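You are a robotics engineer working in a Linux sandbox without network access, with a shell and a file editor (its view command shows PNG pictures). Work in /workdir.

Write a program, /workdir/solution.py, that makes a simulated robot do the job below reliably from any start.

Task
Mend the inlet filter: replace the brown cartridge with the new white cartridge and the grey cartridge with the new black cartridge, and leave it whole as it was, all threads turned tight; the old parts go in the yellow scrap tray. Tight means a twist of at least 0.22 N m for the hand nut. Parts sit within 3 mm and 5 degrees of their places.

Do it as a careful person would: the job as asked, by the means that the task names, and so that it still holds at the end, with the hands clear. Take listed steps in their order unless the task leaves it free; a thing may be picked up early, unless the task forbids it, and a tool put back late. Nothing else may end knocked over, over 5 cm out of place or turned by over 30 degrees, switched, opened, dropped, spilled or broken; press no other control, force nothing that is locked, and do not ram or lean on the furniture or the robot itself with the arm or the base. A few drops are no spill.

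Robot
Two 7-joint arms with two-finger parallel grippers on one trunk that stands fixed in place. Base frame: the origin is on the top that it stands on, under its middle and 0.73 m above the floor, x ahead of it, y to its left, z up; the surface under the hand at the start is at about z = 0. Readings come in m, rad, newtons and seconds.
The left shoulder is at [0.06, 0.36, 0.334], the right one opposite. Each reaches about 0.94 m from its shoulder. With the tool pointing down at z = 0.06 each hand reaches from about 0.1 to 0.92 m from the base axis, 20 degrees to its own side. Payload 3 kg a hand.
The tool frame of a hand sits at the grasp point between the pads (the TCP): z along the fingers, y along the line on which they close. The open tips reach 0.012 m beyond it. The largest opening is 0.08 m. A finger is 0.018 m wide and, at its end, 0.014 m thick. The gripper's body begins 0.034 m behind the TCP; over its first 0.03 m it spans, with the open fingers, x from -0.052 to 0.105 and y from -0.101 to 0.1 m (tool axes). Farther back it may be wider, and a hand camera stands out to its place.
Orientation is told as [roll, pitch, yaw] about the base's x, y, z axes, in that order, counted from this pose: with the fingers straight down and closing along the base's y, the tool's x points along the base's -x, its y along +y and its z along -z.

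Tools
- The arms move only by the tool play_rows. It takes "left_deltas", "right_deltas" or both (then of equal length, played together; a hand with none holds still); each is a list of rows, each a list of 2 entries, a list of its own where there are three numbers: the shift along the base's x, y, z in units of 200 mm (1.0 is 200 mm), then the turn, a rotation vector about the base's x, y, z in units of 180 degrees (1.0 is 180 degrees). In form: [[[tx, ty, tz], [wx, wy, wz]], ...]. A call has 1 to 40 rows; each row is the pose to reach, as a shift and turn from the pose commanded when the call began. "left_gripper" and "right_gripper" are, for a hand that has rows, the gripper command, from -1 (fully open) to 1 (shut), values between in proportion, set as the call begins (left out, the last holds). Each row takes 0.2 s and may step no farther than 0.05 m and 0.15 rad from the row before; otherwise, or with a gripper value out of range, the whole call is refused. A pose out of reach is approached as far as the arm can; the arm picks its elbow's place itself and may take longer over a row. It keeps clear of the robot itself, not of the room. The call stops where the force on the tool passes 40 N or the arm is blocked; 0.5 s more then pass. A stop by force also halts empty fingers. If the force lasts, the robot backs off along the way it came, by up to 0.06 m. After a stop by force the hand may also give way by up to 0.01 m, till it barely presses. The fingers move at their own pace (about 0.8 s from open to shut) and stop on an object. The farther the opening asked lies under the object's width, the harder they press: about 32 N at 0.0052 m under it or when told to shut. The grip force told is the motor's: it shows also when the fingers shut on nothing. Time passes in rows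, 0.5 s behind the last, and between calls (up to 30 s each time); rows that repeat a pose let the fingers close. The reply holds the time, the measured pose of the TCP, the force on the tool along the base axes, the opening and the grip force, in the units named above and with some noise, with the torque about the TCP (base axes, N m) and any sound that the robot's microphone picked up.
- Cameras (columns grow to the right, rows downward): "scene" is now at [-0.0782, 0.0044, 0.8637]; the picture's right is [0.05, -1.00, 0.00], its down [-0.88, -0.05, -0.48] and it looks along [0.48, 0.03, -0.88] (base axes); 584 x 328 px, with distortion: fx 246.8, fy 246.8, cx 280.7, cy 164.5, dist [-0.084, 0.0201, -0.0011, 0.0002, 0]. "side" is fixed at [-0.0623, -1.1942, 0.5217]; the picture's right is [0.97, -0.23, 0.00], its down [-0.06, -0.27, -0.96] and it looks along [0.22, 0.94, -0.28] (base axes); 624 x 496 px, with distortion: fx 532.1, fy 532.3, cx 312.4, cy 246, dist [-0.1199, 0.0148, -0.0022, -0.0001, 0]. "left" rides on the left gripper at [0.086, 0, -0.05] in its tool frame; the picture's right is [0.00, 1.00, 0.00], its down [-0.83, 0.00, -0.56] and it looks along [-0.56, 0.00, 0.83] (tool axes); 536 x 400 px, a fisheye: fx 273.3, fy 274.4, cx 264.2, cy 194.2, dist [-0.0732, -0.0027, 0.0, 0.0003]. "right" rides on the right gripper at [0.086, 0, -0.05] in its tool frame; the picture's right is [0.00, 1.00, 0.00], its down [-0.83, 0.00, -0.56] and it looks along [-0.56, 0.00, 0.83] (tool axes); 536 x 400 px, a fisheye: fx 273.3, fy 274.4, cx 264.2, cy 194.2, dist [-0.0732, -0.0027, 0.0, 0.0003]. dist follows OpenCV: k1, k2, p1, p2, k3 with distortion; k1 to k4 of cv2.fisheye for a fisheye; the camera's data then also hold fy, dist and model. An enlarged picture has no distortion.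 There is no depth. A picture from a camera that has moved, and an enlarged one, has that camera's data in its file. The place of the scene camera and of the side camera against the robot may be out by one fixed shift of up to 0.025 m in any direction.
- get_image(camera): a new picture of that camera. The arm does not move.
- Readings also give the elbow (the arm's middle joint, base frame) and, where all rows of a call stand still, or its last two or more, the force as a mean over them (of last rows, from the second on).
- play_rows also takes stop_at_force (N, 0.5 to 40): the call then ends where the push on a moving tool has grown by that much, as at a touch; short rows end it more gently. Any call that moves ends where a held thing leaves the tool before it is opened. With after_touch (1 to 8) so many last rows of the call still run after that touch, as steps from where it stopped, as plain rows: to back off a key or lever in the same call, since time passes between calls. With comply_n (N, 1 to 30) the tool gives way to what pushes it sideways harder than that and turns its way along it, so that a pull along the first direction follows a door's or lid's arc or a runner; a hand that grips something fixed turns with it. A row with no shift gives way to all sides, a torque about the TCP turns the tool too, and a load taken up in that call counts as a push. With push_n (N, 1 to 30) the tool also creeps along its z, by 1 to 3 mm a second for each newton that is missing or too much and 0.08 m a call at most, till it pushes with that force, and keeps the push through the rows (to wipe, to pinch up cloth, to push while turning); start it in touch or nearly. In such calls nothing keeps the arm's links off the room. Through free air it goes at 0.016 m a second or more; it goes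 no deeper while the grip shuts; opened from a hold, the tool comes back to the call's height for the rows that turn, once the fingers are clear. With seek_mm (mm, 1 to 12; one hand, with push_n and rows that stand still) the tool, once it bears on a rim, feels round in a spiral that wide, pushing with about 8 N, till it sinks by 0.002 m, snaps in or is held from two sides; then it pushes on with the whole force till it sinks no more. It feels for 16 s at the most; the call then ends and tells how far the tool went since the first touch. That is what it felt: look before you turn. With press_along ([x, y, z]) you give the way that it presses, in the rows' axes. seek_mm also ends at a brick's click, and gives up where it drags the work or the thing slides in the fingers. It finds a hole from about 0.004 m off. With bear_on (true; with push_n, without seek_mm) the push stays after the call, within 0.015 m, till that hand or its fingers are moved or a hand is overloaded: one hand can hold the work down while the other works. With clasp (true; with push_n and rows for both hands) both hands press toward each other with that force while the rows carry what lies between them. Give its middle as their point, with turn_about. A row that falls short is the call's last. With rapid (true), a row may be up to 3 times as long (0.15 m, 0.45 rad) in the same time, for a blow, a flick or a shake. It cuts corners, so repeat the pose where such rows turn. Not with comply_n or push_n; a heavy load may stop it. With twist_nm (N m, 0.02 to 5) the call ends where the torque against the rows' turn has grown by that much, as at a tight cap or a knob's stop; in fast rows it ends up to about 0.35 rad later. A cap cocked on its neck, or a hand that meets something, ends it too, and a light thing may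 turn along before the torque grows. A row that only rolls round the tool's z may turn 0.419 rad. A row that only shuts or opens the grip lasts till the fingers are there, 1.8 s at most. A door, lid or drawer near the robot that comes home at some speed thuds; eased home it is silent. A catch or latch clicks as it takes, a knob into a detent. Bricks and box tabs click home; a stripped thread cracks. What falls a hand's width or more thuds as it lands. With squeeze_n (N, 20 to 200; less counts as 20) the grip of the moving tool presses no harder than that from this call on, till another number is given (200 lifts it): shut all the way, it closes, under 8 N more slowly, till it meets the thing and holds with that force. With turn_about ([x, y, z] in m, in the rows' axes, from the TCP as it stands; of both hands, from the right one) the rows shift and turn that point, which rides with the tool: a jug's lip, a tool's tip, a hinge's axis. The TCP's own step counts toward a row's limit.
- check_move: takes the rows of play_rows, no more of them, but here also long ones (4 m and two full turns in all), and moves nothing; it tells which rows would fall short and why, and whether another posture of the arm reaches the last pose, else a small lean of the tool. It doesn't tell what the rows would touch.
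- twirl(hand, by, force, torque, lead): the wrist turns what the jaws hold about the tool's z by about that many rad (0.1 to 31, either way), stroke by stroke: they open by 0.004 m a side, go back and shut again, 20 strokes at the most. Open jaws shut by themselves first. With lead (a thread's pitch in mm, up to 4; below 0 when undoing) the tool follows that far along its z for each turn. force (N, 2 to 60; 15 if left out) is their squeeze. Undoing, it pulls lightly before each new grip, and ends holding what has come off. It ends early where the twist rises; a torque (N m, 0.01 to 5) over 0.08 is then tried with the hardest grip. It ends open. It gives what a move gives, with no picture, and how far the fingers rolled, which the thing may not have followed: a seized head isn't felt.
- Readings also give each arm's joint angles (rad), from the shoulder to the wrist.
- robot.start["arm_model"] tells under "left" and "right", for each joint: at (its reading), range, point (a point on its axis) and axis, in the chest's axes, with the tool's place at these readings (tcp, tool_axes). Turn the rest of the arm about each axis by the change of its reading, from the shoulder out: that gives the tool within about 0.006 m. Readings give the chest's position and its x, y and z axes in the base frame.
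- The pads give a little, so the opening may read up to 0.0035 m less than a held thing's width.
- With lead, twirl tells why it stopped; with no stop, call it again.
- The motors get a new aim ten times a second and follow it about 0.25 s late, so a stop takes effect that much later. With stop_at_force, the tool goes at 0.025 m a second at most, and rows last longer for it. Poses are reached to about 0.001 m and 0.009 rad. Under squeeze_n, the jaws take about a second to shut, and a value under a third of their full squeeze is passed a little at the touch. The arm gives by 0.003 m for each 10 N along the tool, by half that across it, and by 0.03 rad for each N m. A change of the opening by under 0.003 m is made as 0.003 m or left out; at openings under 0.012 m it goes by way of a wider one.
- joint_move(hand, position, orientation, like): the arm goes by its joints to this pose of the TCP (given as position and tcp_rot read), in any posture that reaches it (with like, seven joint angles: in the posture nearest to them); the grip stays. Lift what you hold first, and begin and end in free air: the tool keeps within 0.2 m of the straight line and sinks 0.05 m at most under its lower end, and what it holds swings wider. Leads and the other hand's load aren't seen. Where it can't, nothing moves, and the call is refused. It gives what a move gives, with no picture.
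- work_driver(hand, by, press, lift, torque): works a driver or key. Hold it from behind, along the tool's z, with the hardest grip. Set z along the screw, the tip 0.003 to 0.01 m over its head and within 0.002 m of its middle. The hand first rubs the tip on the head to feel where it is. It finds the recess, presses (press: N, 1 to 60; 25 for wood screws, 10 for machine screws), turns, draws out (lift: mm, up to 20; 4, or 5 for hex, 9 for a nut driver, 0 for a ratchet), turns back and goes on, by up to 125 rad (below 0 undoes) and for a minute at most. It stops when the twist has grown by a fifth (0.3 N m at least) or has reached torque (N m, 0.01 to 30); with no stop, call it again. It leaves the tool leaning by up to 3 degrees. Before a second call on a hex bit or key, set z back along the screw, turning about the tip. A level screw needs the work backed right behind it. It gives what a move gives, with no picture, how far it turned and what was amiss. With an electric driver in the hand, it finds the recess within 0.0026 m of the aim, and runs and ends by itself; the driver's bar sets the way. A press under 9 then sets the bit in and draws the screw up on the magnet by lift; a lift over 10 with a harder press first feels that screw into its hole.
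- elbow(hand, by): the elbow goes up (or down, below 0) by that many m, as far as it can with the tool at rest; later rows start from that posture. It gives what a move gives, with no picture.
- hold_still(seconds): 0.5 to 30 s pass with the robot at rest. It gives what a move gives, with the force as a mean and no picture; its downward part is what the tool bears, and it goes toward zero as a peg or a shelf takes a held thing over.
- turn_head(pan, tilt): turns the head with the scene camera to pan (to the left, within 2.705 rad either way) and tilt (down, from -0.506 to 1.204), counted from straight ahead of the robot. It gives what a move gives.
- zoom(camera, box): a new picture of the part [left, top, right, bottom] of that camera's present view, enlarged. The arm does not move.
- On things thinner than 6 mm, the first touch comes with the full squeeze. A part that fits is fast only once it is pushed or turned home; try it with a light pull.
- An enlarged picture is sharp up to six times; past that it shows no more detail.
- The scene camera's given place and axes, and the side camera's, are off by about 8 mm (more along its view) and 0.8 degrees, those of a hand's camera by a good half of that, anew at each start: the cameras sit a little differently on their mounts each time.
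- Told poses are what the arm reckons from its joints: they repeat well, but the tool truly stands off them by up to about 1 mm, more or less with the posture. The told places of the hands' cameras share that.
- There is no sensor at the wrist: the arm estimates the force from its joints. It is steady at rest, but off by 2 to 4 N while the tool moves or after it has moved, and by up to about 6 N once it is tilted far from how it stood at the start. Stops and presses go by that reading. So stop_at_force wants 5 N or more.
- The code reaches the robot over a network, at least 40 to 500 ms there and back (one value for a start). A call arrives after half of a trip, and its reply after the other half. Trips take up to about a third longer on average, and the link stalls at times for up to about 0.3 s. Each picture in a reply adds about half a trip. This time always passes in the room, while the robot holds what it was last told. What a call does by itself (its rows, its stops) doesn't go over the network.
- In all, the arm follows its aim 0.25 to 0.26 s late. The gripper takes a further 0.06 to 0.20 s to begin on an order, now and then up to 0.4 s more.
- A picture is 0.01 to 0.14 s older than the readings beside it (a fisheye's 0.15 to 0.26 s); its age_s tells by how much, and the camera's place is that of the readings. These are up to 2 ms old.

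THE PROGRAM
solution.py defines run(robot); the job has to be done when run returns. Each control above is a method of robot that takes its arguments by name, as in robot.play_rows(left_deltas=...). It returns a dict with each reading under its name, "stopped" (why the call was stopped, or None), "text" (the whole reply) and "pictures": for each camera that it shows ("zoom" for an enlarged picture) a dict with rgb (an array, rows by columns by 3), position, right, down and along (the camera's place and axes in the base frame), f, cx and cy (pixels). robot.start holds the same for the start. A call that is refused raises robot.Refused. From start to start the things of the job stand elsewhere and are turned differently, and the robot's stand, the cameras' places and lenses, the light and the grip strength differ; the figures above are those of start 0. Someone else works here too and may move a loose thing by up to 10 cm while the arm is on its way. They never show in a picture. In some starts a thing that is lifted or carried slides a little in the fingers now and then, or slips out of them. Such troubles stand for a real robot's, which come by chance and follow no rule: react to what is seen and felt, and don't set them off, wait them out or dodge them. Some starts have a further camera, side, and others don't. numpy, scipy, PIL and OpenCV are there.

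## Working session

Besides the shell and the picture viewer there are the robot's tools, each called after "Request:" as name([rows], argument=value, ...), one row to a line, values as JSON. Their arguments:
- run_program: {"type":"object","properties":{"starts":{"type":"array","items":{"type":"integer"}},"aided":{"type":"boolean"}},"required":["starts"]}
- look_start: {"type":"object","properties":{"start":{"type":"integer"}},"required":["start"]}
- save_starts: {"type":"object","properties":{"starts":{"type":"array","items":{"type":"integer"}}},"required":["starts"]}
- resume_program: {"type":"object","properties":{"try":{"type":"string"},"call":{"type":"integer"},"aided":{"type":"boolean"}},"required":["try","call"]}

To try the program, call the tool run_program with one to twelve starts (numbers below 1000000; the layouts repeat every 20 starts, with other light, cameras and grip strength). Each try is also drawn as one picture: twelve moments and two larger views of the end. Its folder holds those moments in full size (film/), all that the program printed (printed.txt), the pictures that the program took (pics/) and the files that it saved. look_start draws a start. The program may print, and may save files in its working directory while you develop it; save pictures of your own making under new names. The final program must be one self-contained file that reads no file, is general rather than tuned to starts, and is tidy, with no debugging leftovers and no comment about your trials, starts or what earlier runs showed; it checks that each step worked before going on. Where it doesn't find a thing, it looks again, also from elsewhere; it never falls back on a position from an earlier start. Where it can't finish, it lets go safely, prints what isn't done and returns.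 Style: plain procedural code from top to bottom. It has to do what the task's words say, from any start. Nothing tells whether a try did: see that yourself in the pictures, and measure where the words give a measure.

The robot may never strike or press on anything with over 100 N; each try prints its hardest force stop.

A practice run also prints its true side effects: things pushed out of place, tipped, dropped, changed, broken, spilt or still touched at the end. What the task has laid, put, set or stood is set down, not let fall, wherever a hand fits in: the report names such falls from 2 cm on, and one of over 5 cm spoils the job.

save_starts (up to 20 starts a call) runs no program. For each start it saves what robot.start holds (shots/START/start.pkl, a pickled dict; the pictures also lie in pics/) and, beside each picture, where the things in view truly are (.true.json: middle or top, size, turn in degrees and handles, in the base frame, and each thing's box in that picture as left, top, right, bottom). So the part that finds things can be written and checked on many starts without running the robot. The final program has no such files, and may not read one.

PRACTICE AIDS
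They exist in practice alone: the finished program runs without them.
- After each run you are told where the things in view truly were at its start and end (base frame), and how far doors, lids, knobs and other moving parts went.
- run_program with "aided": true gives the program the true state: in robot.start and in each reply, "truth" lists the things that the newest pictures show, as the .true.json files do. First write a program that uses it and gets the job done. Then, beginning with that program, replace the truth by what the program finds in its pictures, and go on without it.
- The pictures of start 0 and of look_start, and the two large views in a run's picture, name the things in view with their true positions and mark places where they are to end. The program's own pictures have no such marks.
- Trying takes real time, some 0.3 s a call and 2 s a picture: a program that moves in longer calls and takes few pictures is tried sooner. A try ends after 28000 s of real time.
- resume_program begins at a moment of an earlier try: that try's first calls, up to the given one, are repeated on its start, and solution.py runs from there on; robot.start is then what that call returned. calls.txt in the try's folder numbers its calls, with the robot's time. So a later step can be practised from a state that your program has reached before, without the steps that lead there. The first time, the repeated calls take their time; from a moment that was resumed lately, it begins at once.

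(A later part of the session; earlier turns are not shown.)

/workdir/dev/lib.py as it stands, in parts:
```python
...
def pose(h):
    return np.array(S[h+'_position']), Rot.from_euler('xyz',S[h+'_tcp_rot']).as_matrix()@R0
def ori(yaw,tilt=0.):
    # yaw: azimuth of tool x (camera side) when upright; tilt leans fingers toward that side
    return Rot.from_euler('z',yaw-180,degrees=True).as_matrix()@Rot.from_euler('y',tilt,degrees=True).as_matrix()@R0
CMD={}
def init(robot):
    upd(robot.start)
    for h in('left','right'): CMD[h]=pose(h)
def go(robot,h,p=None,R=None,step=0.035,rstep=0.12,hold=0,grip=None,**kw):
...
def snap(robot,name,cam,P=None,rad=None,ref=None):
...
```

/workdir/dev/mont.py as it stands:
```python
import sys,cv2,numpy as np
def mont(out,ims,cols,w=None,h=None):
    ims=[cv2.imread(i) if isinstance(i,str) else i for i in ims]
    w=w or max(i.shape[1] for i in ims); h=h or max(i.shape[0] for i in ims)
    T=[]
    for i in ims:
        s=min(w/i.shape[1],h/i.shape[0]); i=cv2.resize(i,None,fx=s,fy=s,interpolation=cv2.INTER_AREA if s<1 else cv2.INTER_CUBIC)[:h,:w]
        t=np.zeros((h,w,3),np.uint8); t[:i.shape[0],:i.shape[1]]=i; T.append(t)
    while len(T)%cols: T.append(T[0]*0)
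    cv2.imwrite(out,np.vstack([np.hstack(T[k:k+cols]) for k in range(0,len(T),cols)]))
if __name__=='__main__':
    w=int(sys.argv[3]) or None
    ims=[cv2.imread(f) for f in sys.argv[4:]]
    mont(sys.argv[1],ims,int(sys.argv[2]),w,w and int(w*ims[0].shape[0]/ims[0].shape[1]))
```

```bash
cd /workdir; R=runs/006_start0; cut -c1-175 $R/printed.txt | grep -v "left joints allow" | sed 's/ q \[.*//' | head -90
```

```text
     truth hand nut [0.322, -0.025, 0.167] -52.0 0
 t 205.3 [ 222.3 -155.5   40.9] [-0.002, 0.0, -0.002] F [-0.4, 0.3, 1.7] T [0.12, 0.13, 0.0] w 0.034 31.9
STOP stopped in row 5 (left hand): the force on the tool passed its limit at 40 N (the readings are from after the stop); the commanded pose is now the measured one
 t 207.1 [ 221.8 -154.4   25.3] [0.0, 0.0, 0.0] F [0.2, 0.9, 0.2] T [0.04, -0.02, 0.02] w 0.034 32.3
   >> stopped in row 5 (left hand): the force on the tool passed its limit at 40 N (the readings are from after the stop); the commanded pose is now the measured one ["left jo
     truth hand nut [0.221, -0.142, 0.217] -91.0 0
lid t 214.4 [322.7 -25.1 270.2] [-0.003, 0.963, -1.573] F [-3.3, -0.7, -1.4] T [0.3, -0.26, -0.32] w 0.0749 0.0
 t 217.4 [322.2 -25.7 142.2] [0.002, 0.963, -1.567] F [-3.7, -1.5, -0.9] T [0.32, -0.26, -0.2] w 0.0749 0.1
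gripped t 220.3 [322.4 -25.5 141.7] [0.002, 0.963, -1.567] F [-4.1, -2.0, 0.1] T [0.28, -0.27, -0.23] w 0.0545 24.7
lifted t 222.1 [322.1 -24.9 152. ] [0.002, 0.963, -1.567] F [-3.5, -0.7, -0.3] T [0.17, -0.22, -0.36] w 0.0541 24.1
 t 223.6 [321.9 -25.1 189.2] [0.002, 0.963, -1.565] F [-4.1, -0.2, -0.4] T [0.1, -0.17, -0.34] w 0.0541 24.4
     truth filter lid [0.321, -0.025, 0.181] -90.0 0
 t 226.7 [221.9 175.1 189.5] [-0.004, 0.963, -0.529] F [-0.9, -1.1, -1.5] T [0.4, 0.07, -0.18] w 0.0541 23.8
 t 228.3 [222.  174.3  41.8] [-0.004, 0.963, -0.531] F [-0.9, -0.3, -1.0] T [0.22, 0.03, 0.12] w 0.0541 23.9
STOP stopped in row 5 (left hand): the force on the tool changed by as much as was asked; the commanded pose now lies on the row's line, as far along as the tool got
down t 230.1 [222.7 174.6  27.9] [0.0, 0.951, -0.529] F [-1.0, 0.6, -0.4] T [0.24, 0.08, 0.23] w 0.0545 24.6
   >> stopped in row 5 (left hand): the force on the tool changed by as much as was asked; the commanded pose now lies on the row's line, as far along as the tool got ["left j
     truth filter lid [0.222, 0.174, 0.021] -30.0 0
sleeve t 237.8 [321.4 -25.9 269.3] [0.004, 0.974, -1.562] F [-4.1, -0.4, -0.9] T [0.26, -0.16, -0.35] w 0.0752 0.1
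 t 241.2 [321.7 -25.  125.1] [0.0, 0.972, -1.562] F [-4.0, -1.1, -0.7] T [0.38, -0.21, -0.19] w 0.0752 0.0
gripped t 243.9 [321.9 -24.9 124.8] [-0.002, 0.97, -1.564] F [-4.0, -0.9, -0.1] T [0.28, -0.16, -0.19] w 0.0545 24.5
lifted t 245.9 [321.9 -24.6 134.8] [0.0, 0.97, -1.562] F [-3.8, -1.7, -1.5] T [0.33, -0.23, -0.35] w 0.0545 24.7
 t 248.7 [321.1 -24.7 260.1] [0.0, 0.97, -1.562] F [-3.7, -0.4, -2.2] T [0.31, -0.32, -0.29] w 0.0545 25.2
     truth clear sleeve [0.321, -0.025, 0.22] -90.0 0
 t 252.0 [220.8 294.8 260.4] [-0.002, 0.972, -0.518] F [-1.2, -0.3, -1.8] T [0.21, -0.08, -0.03] w 0.0545 24.7
 t 253.7 [222.1 294.7 108.8] [-0.002, 0.97, -0.52] F [-0.1, 0.2, -1.1] T [0.11, 0.09, 0.04] w 0.0545 24.3
STOP stopped in row 6 (left hand): the force on the tool changed by as much as was asked; the commanded pose now lies on the row's line, as far along as the tool got
down t 255.5 [221.7 294.9  96.2] [-0.004, 0.972, -0.522] F [0.0, 0.6, -1.6] T [0.33, 0.26, 0.13] w 0.0545 25.3
   >> stopped in row 6 (left hand): the force on the tool changed by as much as was asked; the commanded pose now lies on the row's line, as far along as the tool got ["left j
     truth clear sleeve [0.222, 0.294, 0.057] -30.0 0
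orange t 263.2 [321.5 -25.1 269.7] [0.007, 0.963, -1.564] F [-3.2, -0.4, -0.1] T [0.08, -0.24, -0.27] w 0.0752 0.2
 t 266.4 [322.3 -24.6 123. ] [0.007, 0.96, -1.562] F [-3.9, 0.8, 0.6] T [0.08, -0.21, -0.23] w 0.0752 0.0
gripped t 269.4 [322.4 -24.5 123. ] [0.005, 0.96, -1.562] F [-3.8, 0.5, 0.4] T [0.13, -0.21, -0.24] w 0.0442 23.2
lifted t 271.3 [322.  -24.8 132.5] [0.005, 0.96, -1.562] F [-3.8, -2.1, -1.4] T [0.35, -0.18, -0.26] w 0.0442 23.4
STOP stopped in row 5 (left hand): the held thing left the tool; the commanded pose is now the measured one
 t 272.9 [321.9 -24.8 186.1] [0.009, 0.955, -1.564] F [-5.2, -0.8, -0.1] T [0.18, -0.3, -0.5] w 0.0234 0.1
     truth orange cartridge [0.321, -0.025, 0.113] -91.0 0
 t 275.9 [222.6  95.2 190. ] [-0.003, 0.962, -0.52] F [-1.0, 1.2, -3.0] T [0.27, 0.23, 0.11] w 0.0 25.1
STOP stopped in row 5 (left hand): the force on the tool passed its limit at 44 N (the readings are from after the stop); the commanded pose is now the measured one
 t 277.7 [222.6  95.6  61. ] [-0.007, 0.968, -0.525] F [0.0, 1.0, -1.3] T [0.1, 0.21, 0.23] w 0.0 24.9
STOP stopped in row 3 (left hand): the force on the tool changed by as much as was asked; the commanded pose now lies on the row's line, as far along as the tool got
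down t 278.9 [223.   95.6  58.3] [-0.012, 0.96, -0.527] F [-0.6, -0.3, -2.6] T [0.28, 0.26, 0.04] w 0.0 25.4
   >> stopped in row 3 (left hand): the force on the tool changed by as much as was asked; the commanded pose now lies on the row's line, as far along as the tool got ["left j
     truth orange cartridge [0.322, -0.026, 0.113] -90.0 0
strainer t 286.8 [321.2 -25.7 270.5] [0.0, 0.969, -1.571] F [-3.6, -1.9, -1.1] T [0.29, -0.28, -0.34] w 0.0752 0.1
 t 290.2 [321.2 -25.1 103.2] [0.005, 0.969, -1.574] F [-3.8, -1.2, 0.1] T [0.26, -0.16, -0.25] w 0.0752 0.0
gripped t 293.3 [322.  -25.  103.5] [0.005, 0.967, -1.574] F [-2.6, -1.5, -0.1] T [0.25, -0.14, -0.26] w 0.0446 24.1
lifted t 295.1 [322.2 -25.1 113.1] [0.005, 0.967, -1.574] F [-3.1, -0.7, -3.2] T [0.29, -0.15, -0.36] w 0.0446 24.4
 t 297.1 [321.6 -24.9 190.3] [0.007, 0.967, -1.573] F [-2.8, -1.7, -0.2] T [0.12, -0.23, -0.22] w 0.0446 24.2
     truth strainer disc [0.321, -0.025, 0.183] -92.0 0
 t 300.2 [341.4 134.9 190.6] [0.007, 0.967, -0.519] F [-1.2, 0.6, -1.7] T [-0.08, 0.05, -0.03] w 0.0446 25.0
 t 301.8 [341.6 134.5  37. ] [0.007, 0.967, -0.522] F [-0.8, 0.0, -1.8] T [0.18, 0.05, 0.03] w 0.0446 25.1
STOP stopped in row 5 (left hand): the force on the tool changed by as much as was asked; the commanded pose now lies on the row's line, as far along as the tool got
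down t 303.5 [342.5 134.   28.4] [0.002, 0.958, -0.526] F [-0.5, 0.2, -1.2] T [0.32, 0.04, 0.01] w 0.0446 25.2
   >> stopped in row 5 (left hand): the force on the tool changed by as much as was asked; the commanded pose now lies on the row's line, as far along as the tool got ["left j
     truth strainer disc [0.342, 0.134, 0.019] -32.0 0
grey t 311.6 [321.4 -24.5 269.7] [0.009, 0.971, -1.568] F [-4.6, -0.3, 0.0] T [0.09, -0.19, -0.34] w 0.0756 0.1
 t 315.2 [321.1 -24.1  89.3] [0.011, 0.97, -1.564] F [-5.4, -1.3, 0.7] T [0.18, -0.21, -0.25] w 0.0756 0.0
gripped t 318.2 [322.  -24.   89.5] [0.014, 0.968, -1.56] F [-1.7, -1.2, 0.1] T [0.22, -0.07, -0.18] w 0.0442 24.2
lifted t 320.1 [321.4 -23.8  99.3] [0.014, 0.968, -1.56] F [-0.2, -1.0, -2.6] T [0.53, -0.18, -0.12] w 0.0442 23.2
 t 322.3 [320.7 -23.8 189.2] [0.012, 0.97, -1.562] F [-4.3, 0.1, -0.8] T [0.08, -0.22, -0.44] w 0.0442 23.7
     truth grey cartridge [0.32, -0.025, 0.179] -90.0 0
     truth grey work board [0.322, -0.025, 0.011] -90.0 0
 t 326.1 [ 391.5 -208.7  190.1] [0.009, 0.749, -2.96] F [-2.2, -2.5, 1.5] T [0.11, -0.14, 0.14] w 0.0442 23.0
 t 327.6 [ 391.2 -209.6   58.1] [0.011, 0.749, -2.958] F [-2.0, -0.8, 0.5] T [0.08, -0.09, 0.08] w 0.0442 23.1
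STOP stopped in row 5 (left hand): the force on the tool changed by as much as was asked; the commanded pose now lies on the row's line, as far along as the tool got
down t 329.5 [ 390.5 -209.6   41.6] [0.009, 0.747, -2.96] F [-2.1, -1.4, -0.5] T [0.16, -0.17, 0.14] w 0.0442 23.3
   >> stopped in row 5 (left hand): the force on the tool changed by as much as was asked; the commanded pose now lies on the row's line, as far along as the tool got ["left j
     truth grey cartridge [0.384, -0.203, 0.027] -167.0 0
     truth grey work board [0.322, -0.025, 0.011] -90.0 0
brown t 338.5 [322.1 -24.8 270.5] [-0.007, 0.962, -1.574] F [-5.3, -1.4, 0.9] T [0.17, -0.32, -0.4] w 0.0752 0.1
 t 342.5 [322.7 -24.8  68.3] [-0.005, 0.96, -1.576] F [-3.9, -0.7, 0.6] T [0.1, -0.34, -0.19] w 0.0752 0.0
gripped t 345.5 [322.8 -24.7  68.1] [-0.005, 0.958, -1.576] F [-3.5, 0.3, 0.5] T [0.07, -0.31, -0.17] w 0.0442 24.4
lifted t 347.4 [322.6 -24.7  78.8] [-0.005, 0.958, -1.576] F [-4.5, -2.2, 0.3] T [0.27, -0.35, -0.41] w 0.0442 23.9
 t 350.0 [322.6 -24.7 190.1] [-0.005, 0.958, -1.574] F [-4.4, -1.2, -0.1] T [0.06, -0.29, -0.2] w 0.0442 23.7
     truth brown cartridge [0.322, -0.025, 0.179] -90.0 0
 t 353.6 [ 392.6 -279.3  191. ] [-0.005, 0.735, -2.971] F [-2.8, -1.3, 0.5] T [0.13, -0.16, 0.05] w 0.0442 23.6
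 t 355.0 [ 392.  -279.7   60. ] [-0.002, 0.735, -2.967] F [-2.7, -2.3, 0.1] T [0.17, -0.22, 0.12] w 0.0442 23.7
STOP stopped in row 5 (left hand): the force on the tool changed by as much as was asked; the commanded pose now lies on the row's line, as far along as the tool got
down t 356.7 [ 392.1 -279.8   49.6] [-0.002, 0.733, -2.967] F [-2.7, -0.9, 2.8] T [0.03, 0.01, 0.07] w 0.0442 23.9
   >> stopped in row 5 (left hand): the force on the tool changed by as much as was asked; the commanded pose now lies on the row's line, as far along as the tool got ["left j
     truth brown cartridge [0.388, -0.285, 0.027] -170.0 0
```

View /workdir/runs/006_start0/film.png

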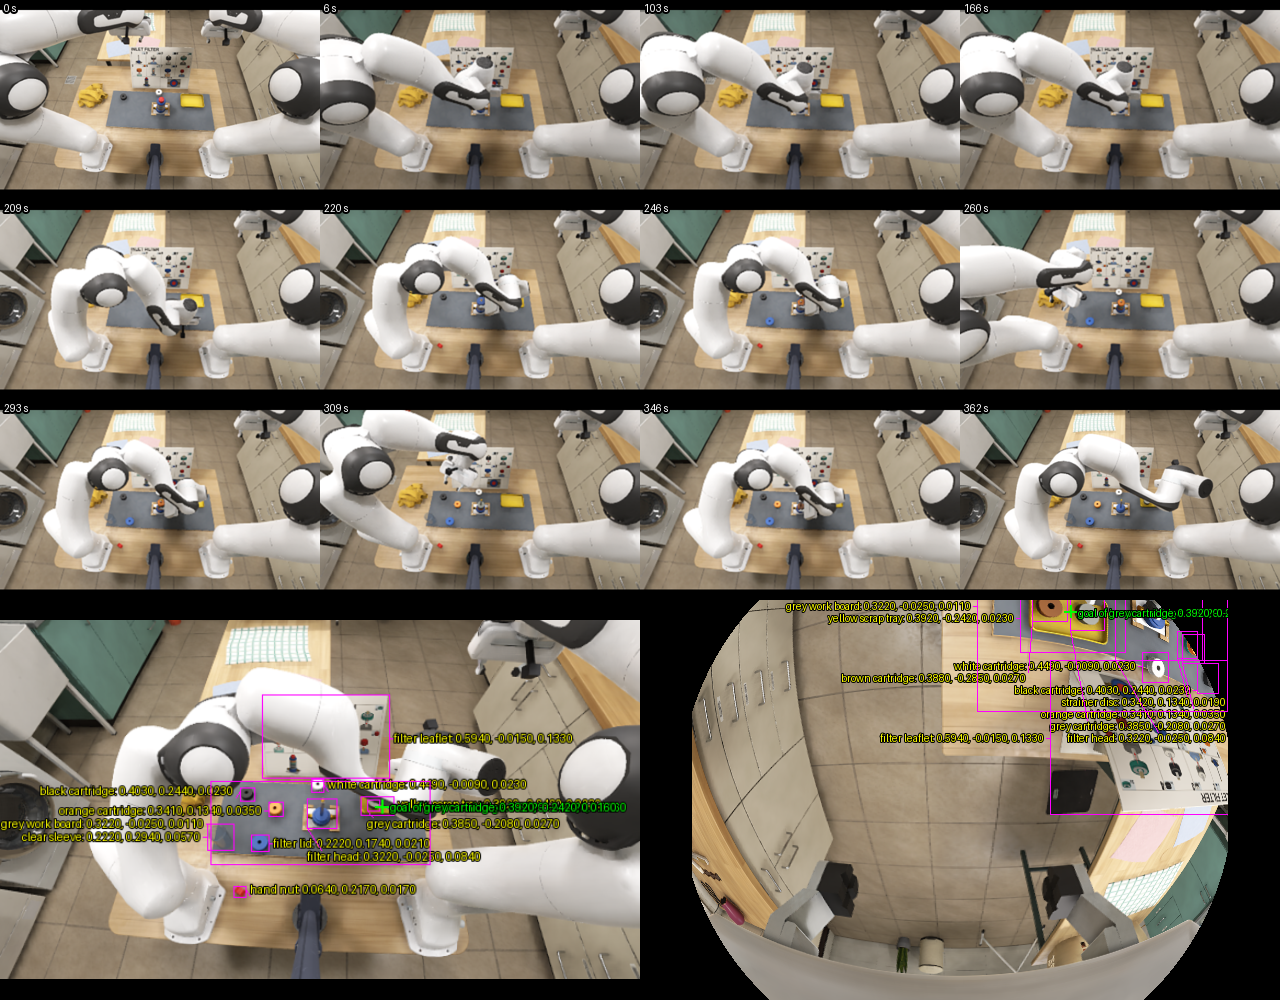

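```bash
cd /workdir; R=runs/006_start0; python3 dev/mont.py v/a.png 4 400 $R/lid1.png $R/lid3.png $R/lid6.png $R/lid4.png $R/sleeve1.png $R/sleeve3.png $R/sleeve6.png $R/sleeve5.png $R/orange1.png $R/orange3.png $R/orange4.png $R/strainer6.png $R/brown1.png $R/brown3.png $R/brown4.png $R/rod.png
```

```text
(no output)
```

View /workdir/v/a.png

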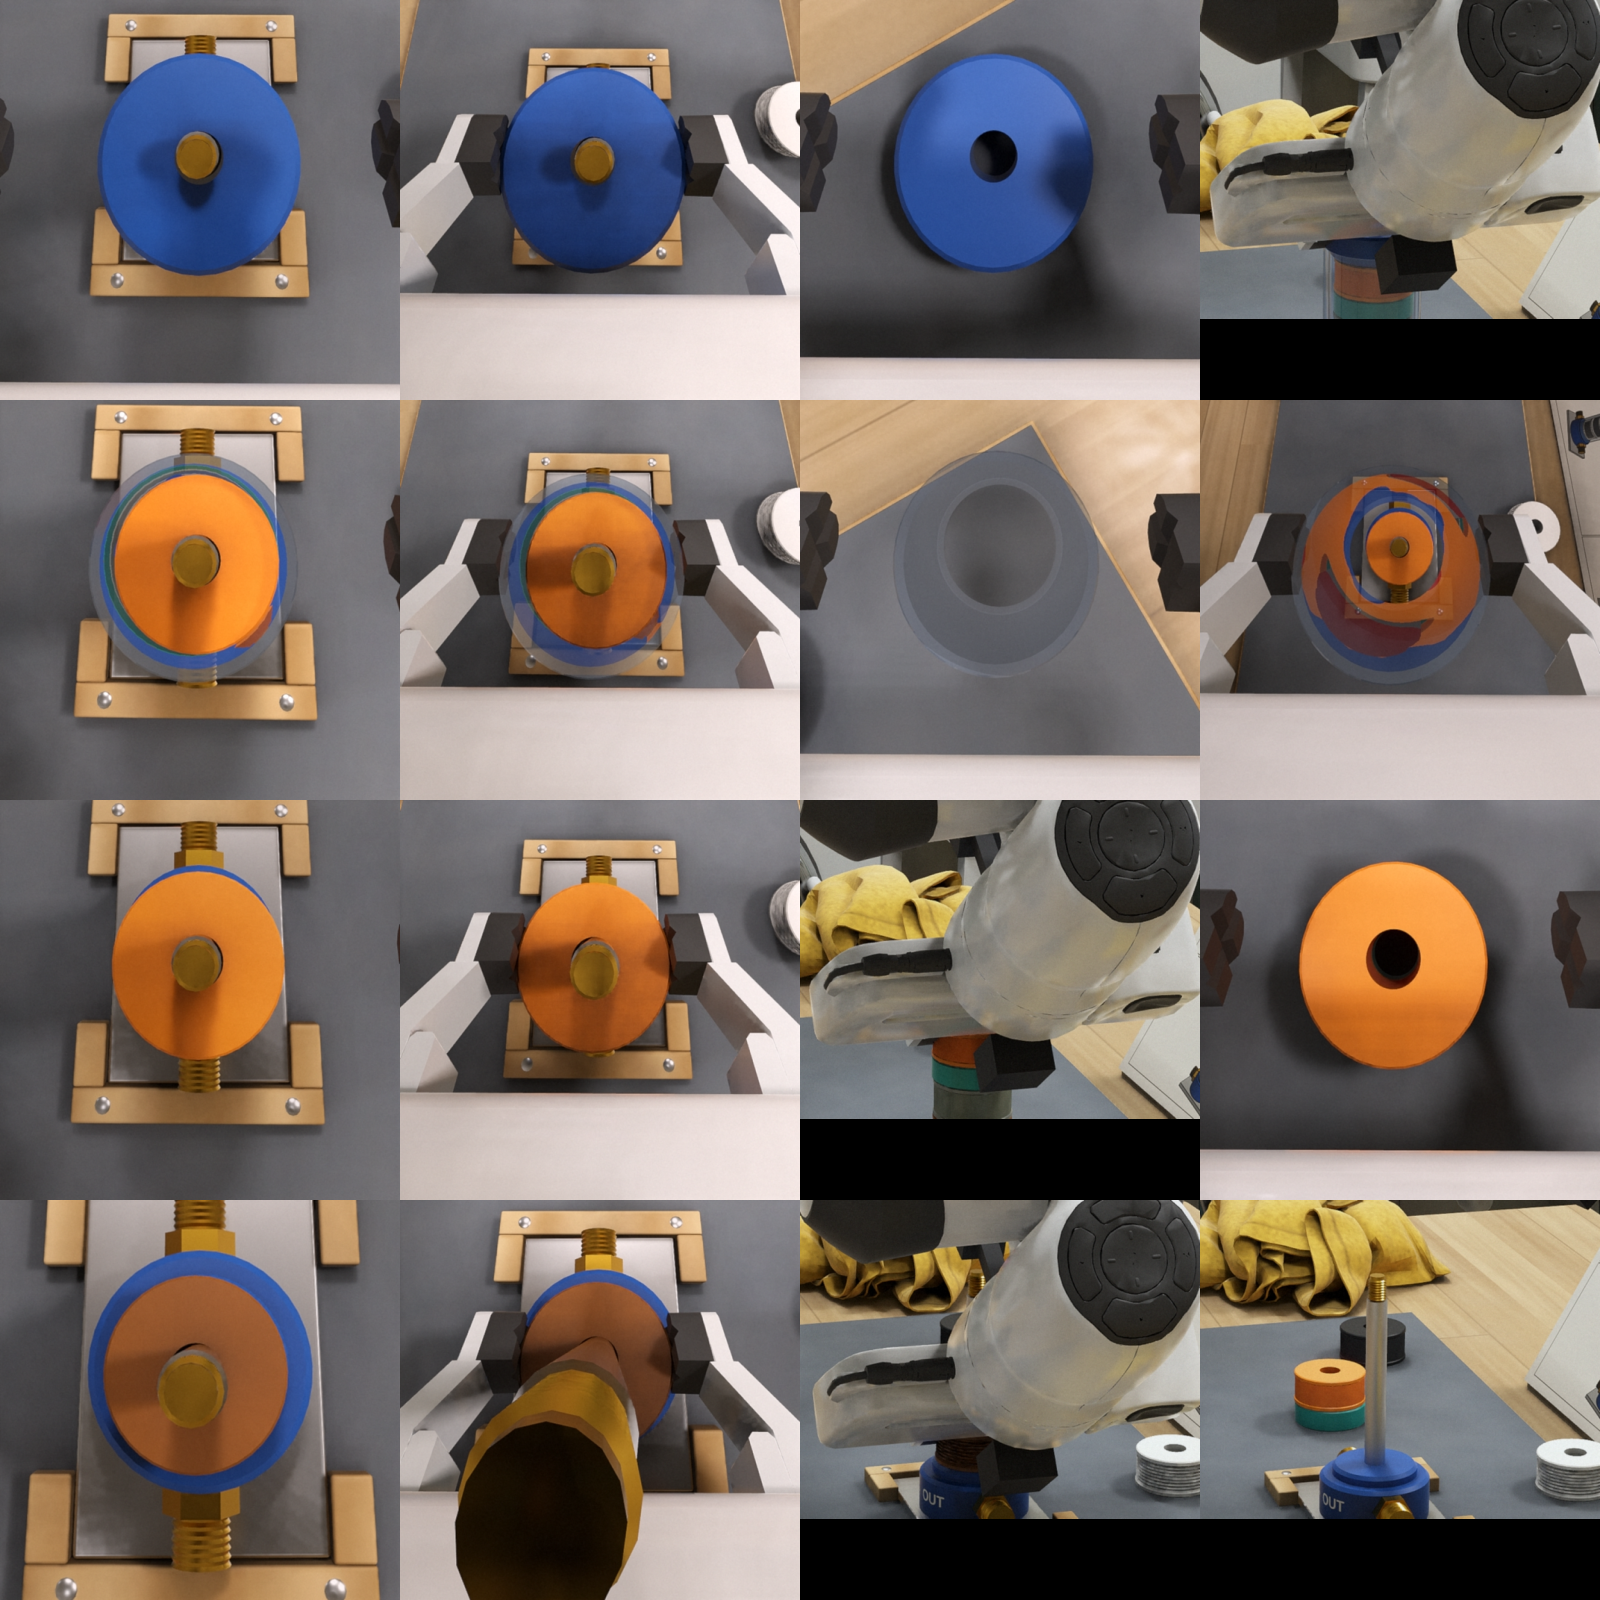

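```bash
cd /workdir; cat > dev/e4.py <<'EOF'
import json
def run(robot):
    init(robot); L='left'
    T={t['name']:t for t in robot.start['truth']}
    F=np.array(T['clear sleeve']['centre'])*[1,1,0]
    def mv(p,R,fine=0,tag=''):
        CMD[L]=pose(L); go(robot,L,p,R,hold=1)
        es=[]
        for k in range(fine+1):
            q,Q=pose(L); es.append((np.round((q-p)*1000,1).tolist(),round(float(np.degrees(Rot.from_matrix(Q@R.T).magnitude())),2)))
            if k<fine: CMD[L]=pose(L); go(robot,L,p,R,hold=1)
        print(tag,es)
    go(robot,'right',[0.45,-0.55,0.45])
    mv(np.array([0.36,0.05,0.36]),ori(180,28)); snap(robot,'s0',L)
    r=robot.check_move(left_deltas=[[[0,0,-0.5],[0,0,0]],[[0,-4,-0.5],[0,0,0]]]); print({k:v for k,v in r.items() if k!='truth'})
    r=robot.check_move(left_deltas=[[[0,0,-0.5],[0,0,0]]]); print({k:v for k,v in r.items() if k!='truth'})
    for k,(az,tl,h) in enumerate(((190,55,0.30),(190,55,0.21),(140,55,0.21),(90,55,0.21),(45,55,0.21),(90,40,0.27))):
        R=ori(az,tl); cam=R@[0.086,0,-0.05]
        mv(F+[-cam[0],-cam[1],h],R,3 if k==3 else 0,'c%d'%k); snap(robot,'c%d'%k,L)
    for n in('white','black'):
        R=ori(120,55); cam=R@[0.086,0,-0.05]
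        P=np.array(T[n+' cartridge']['centre'])*[1,1,0]
        mv(P+[-cam[0],-cam[1],0.26],R); snap(robot,n,L)
    json.dump(T,open('T.json','w'))
EOF
cat dev/lib.py dev/e4.py > solution.py
```

```text
(no output)
```

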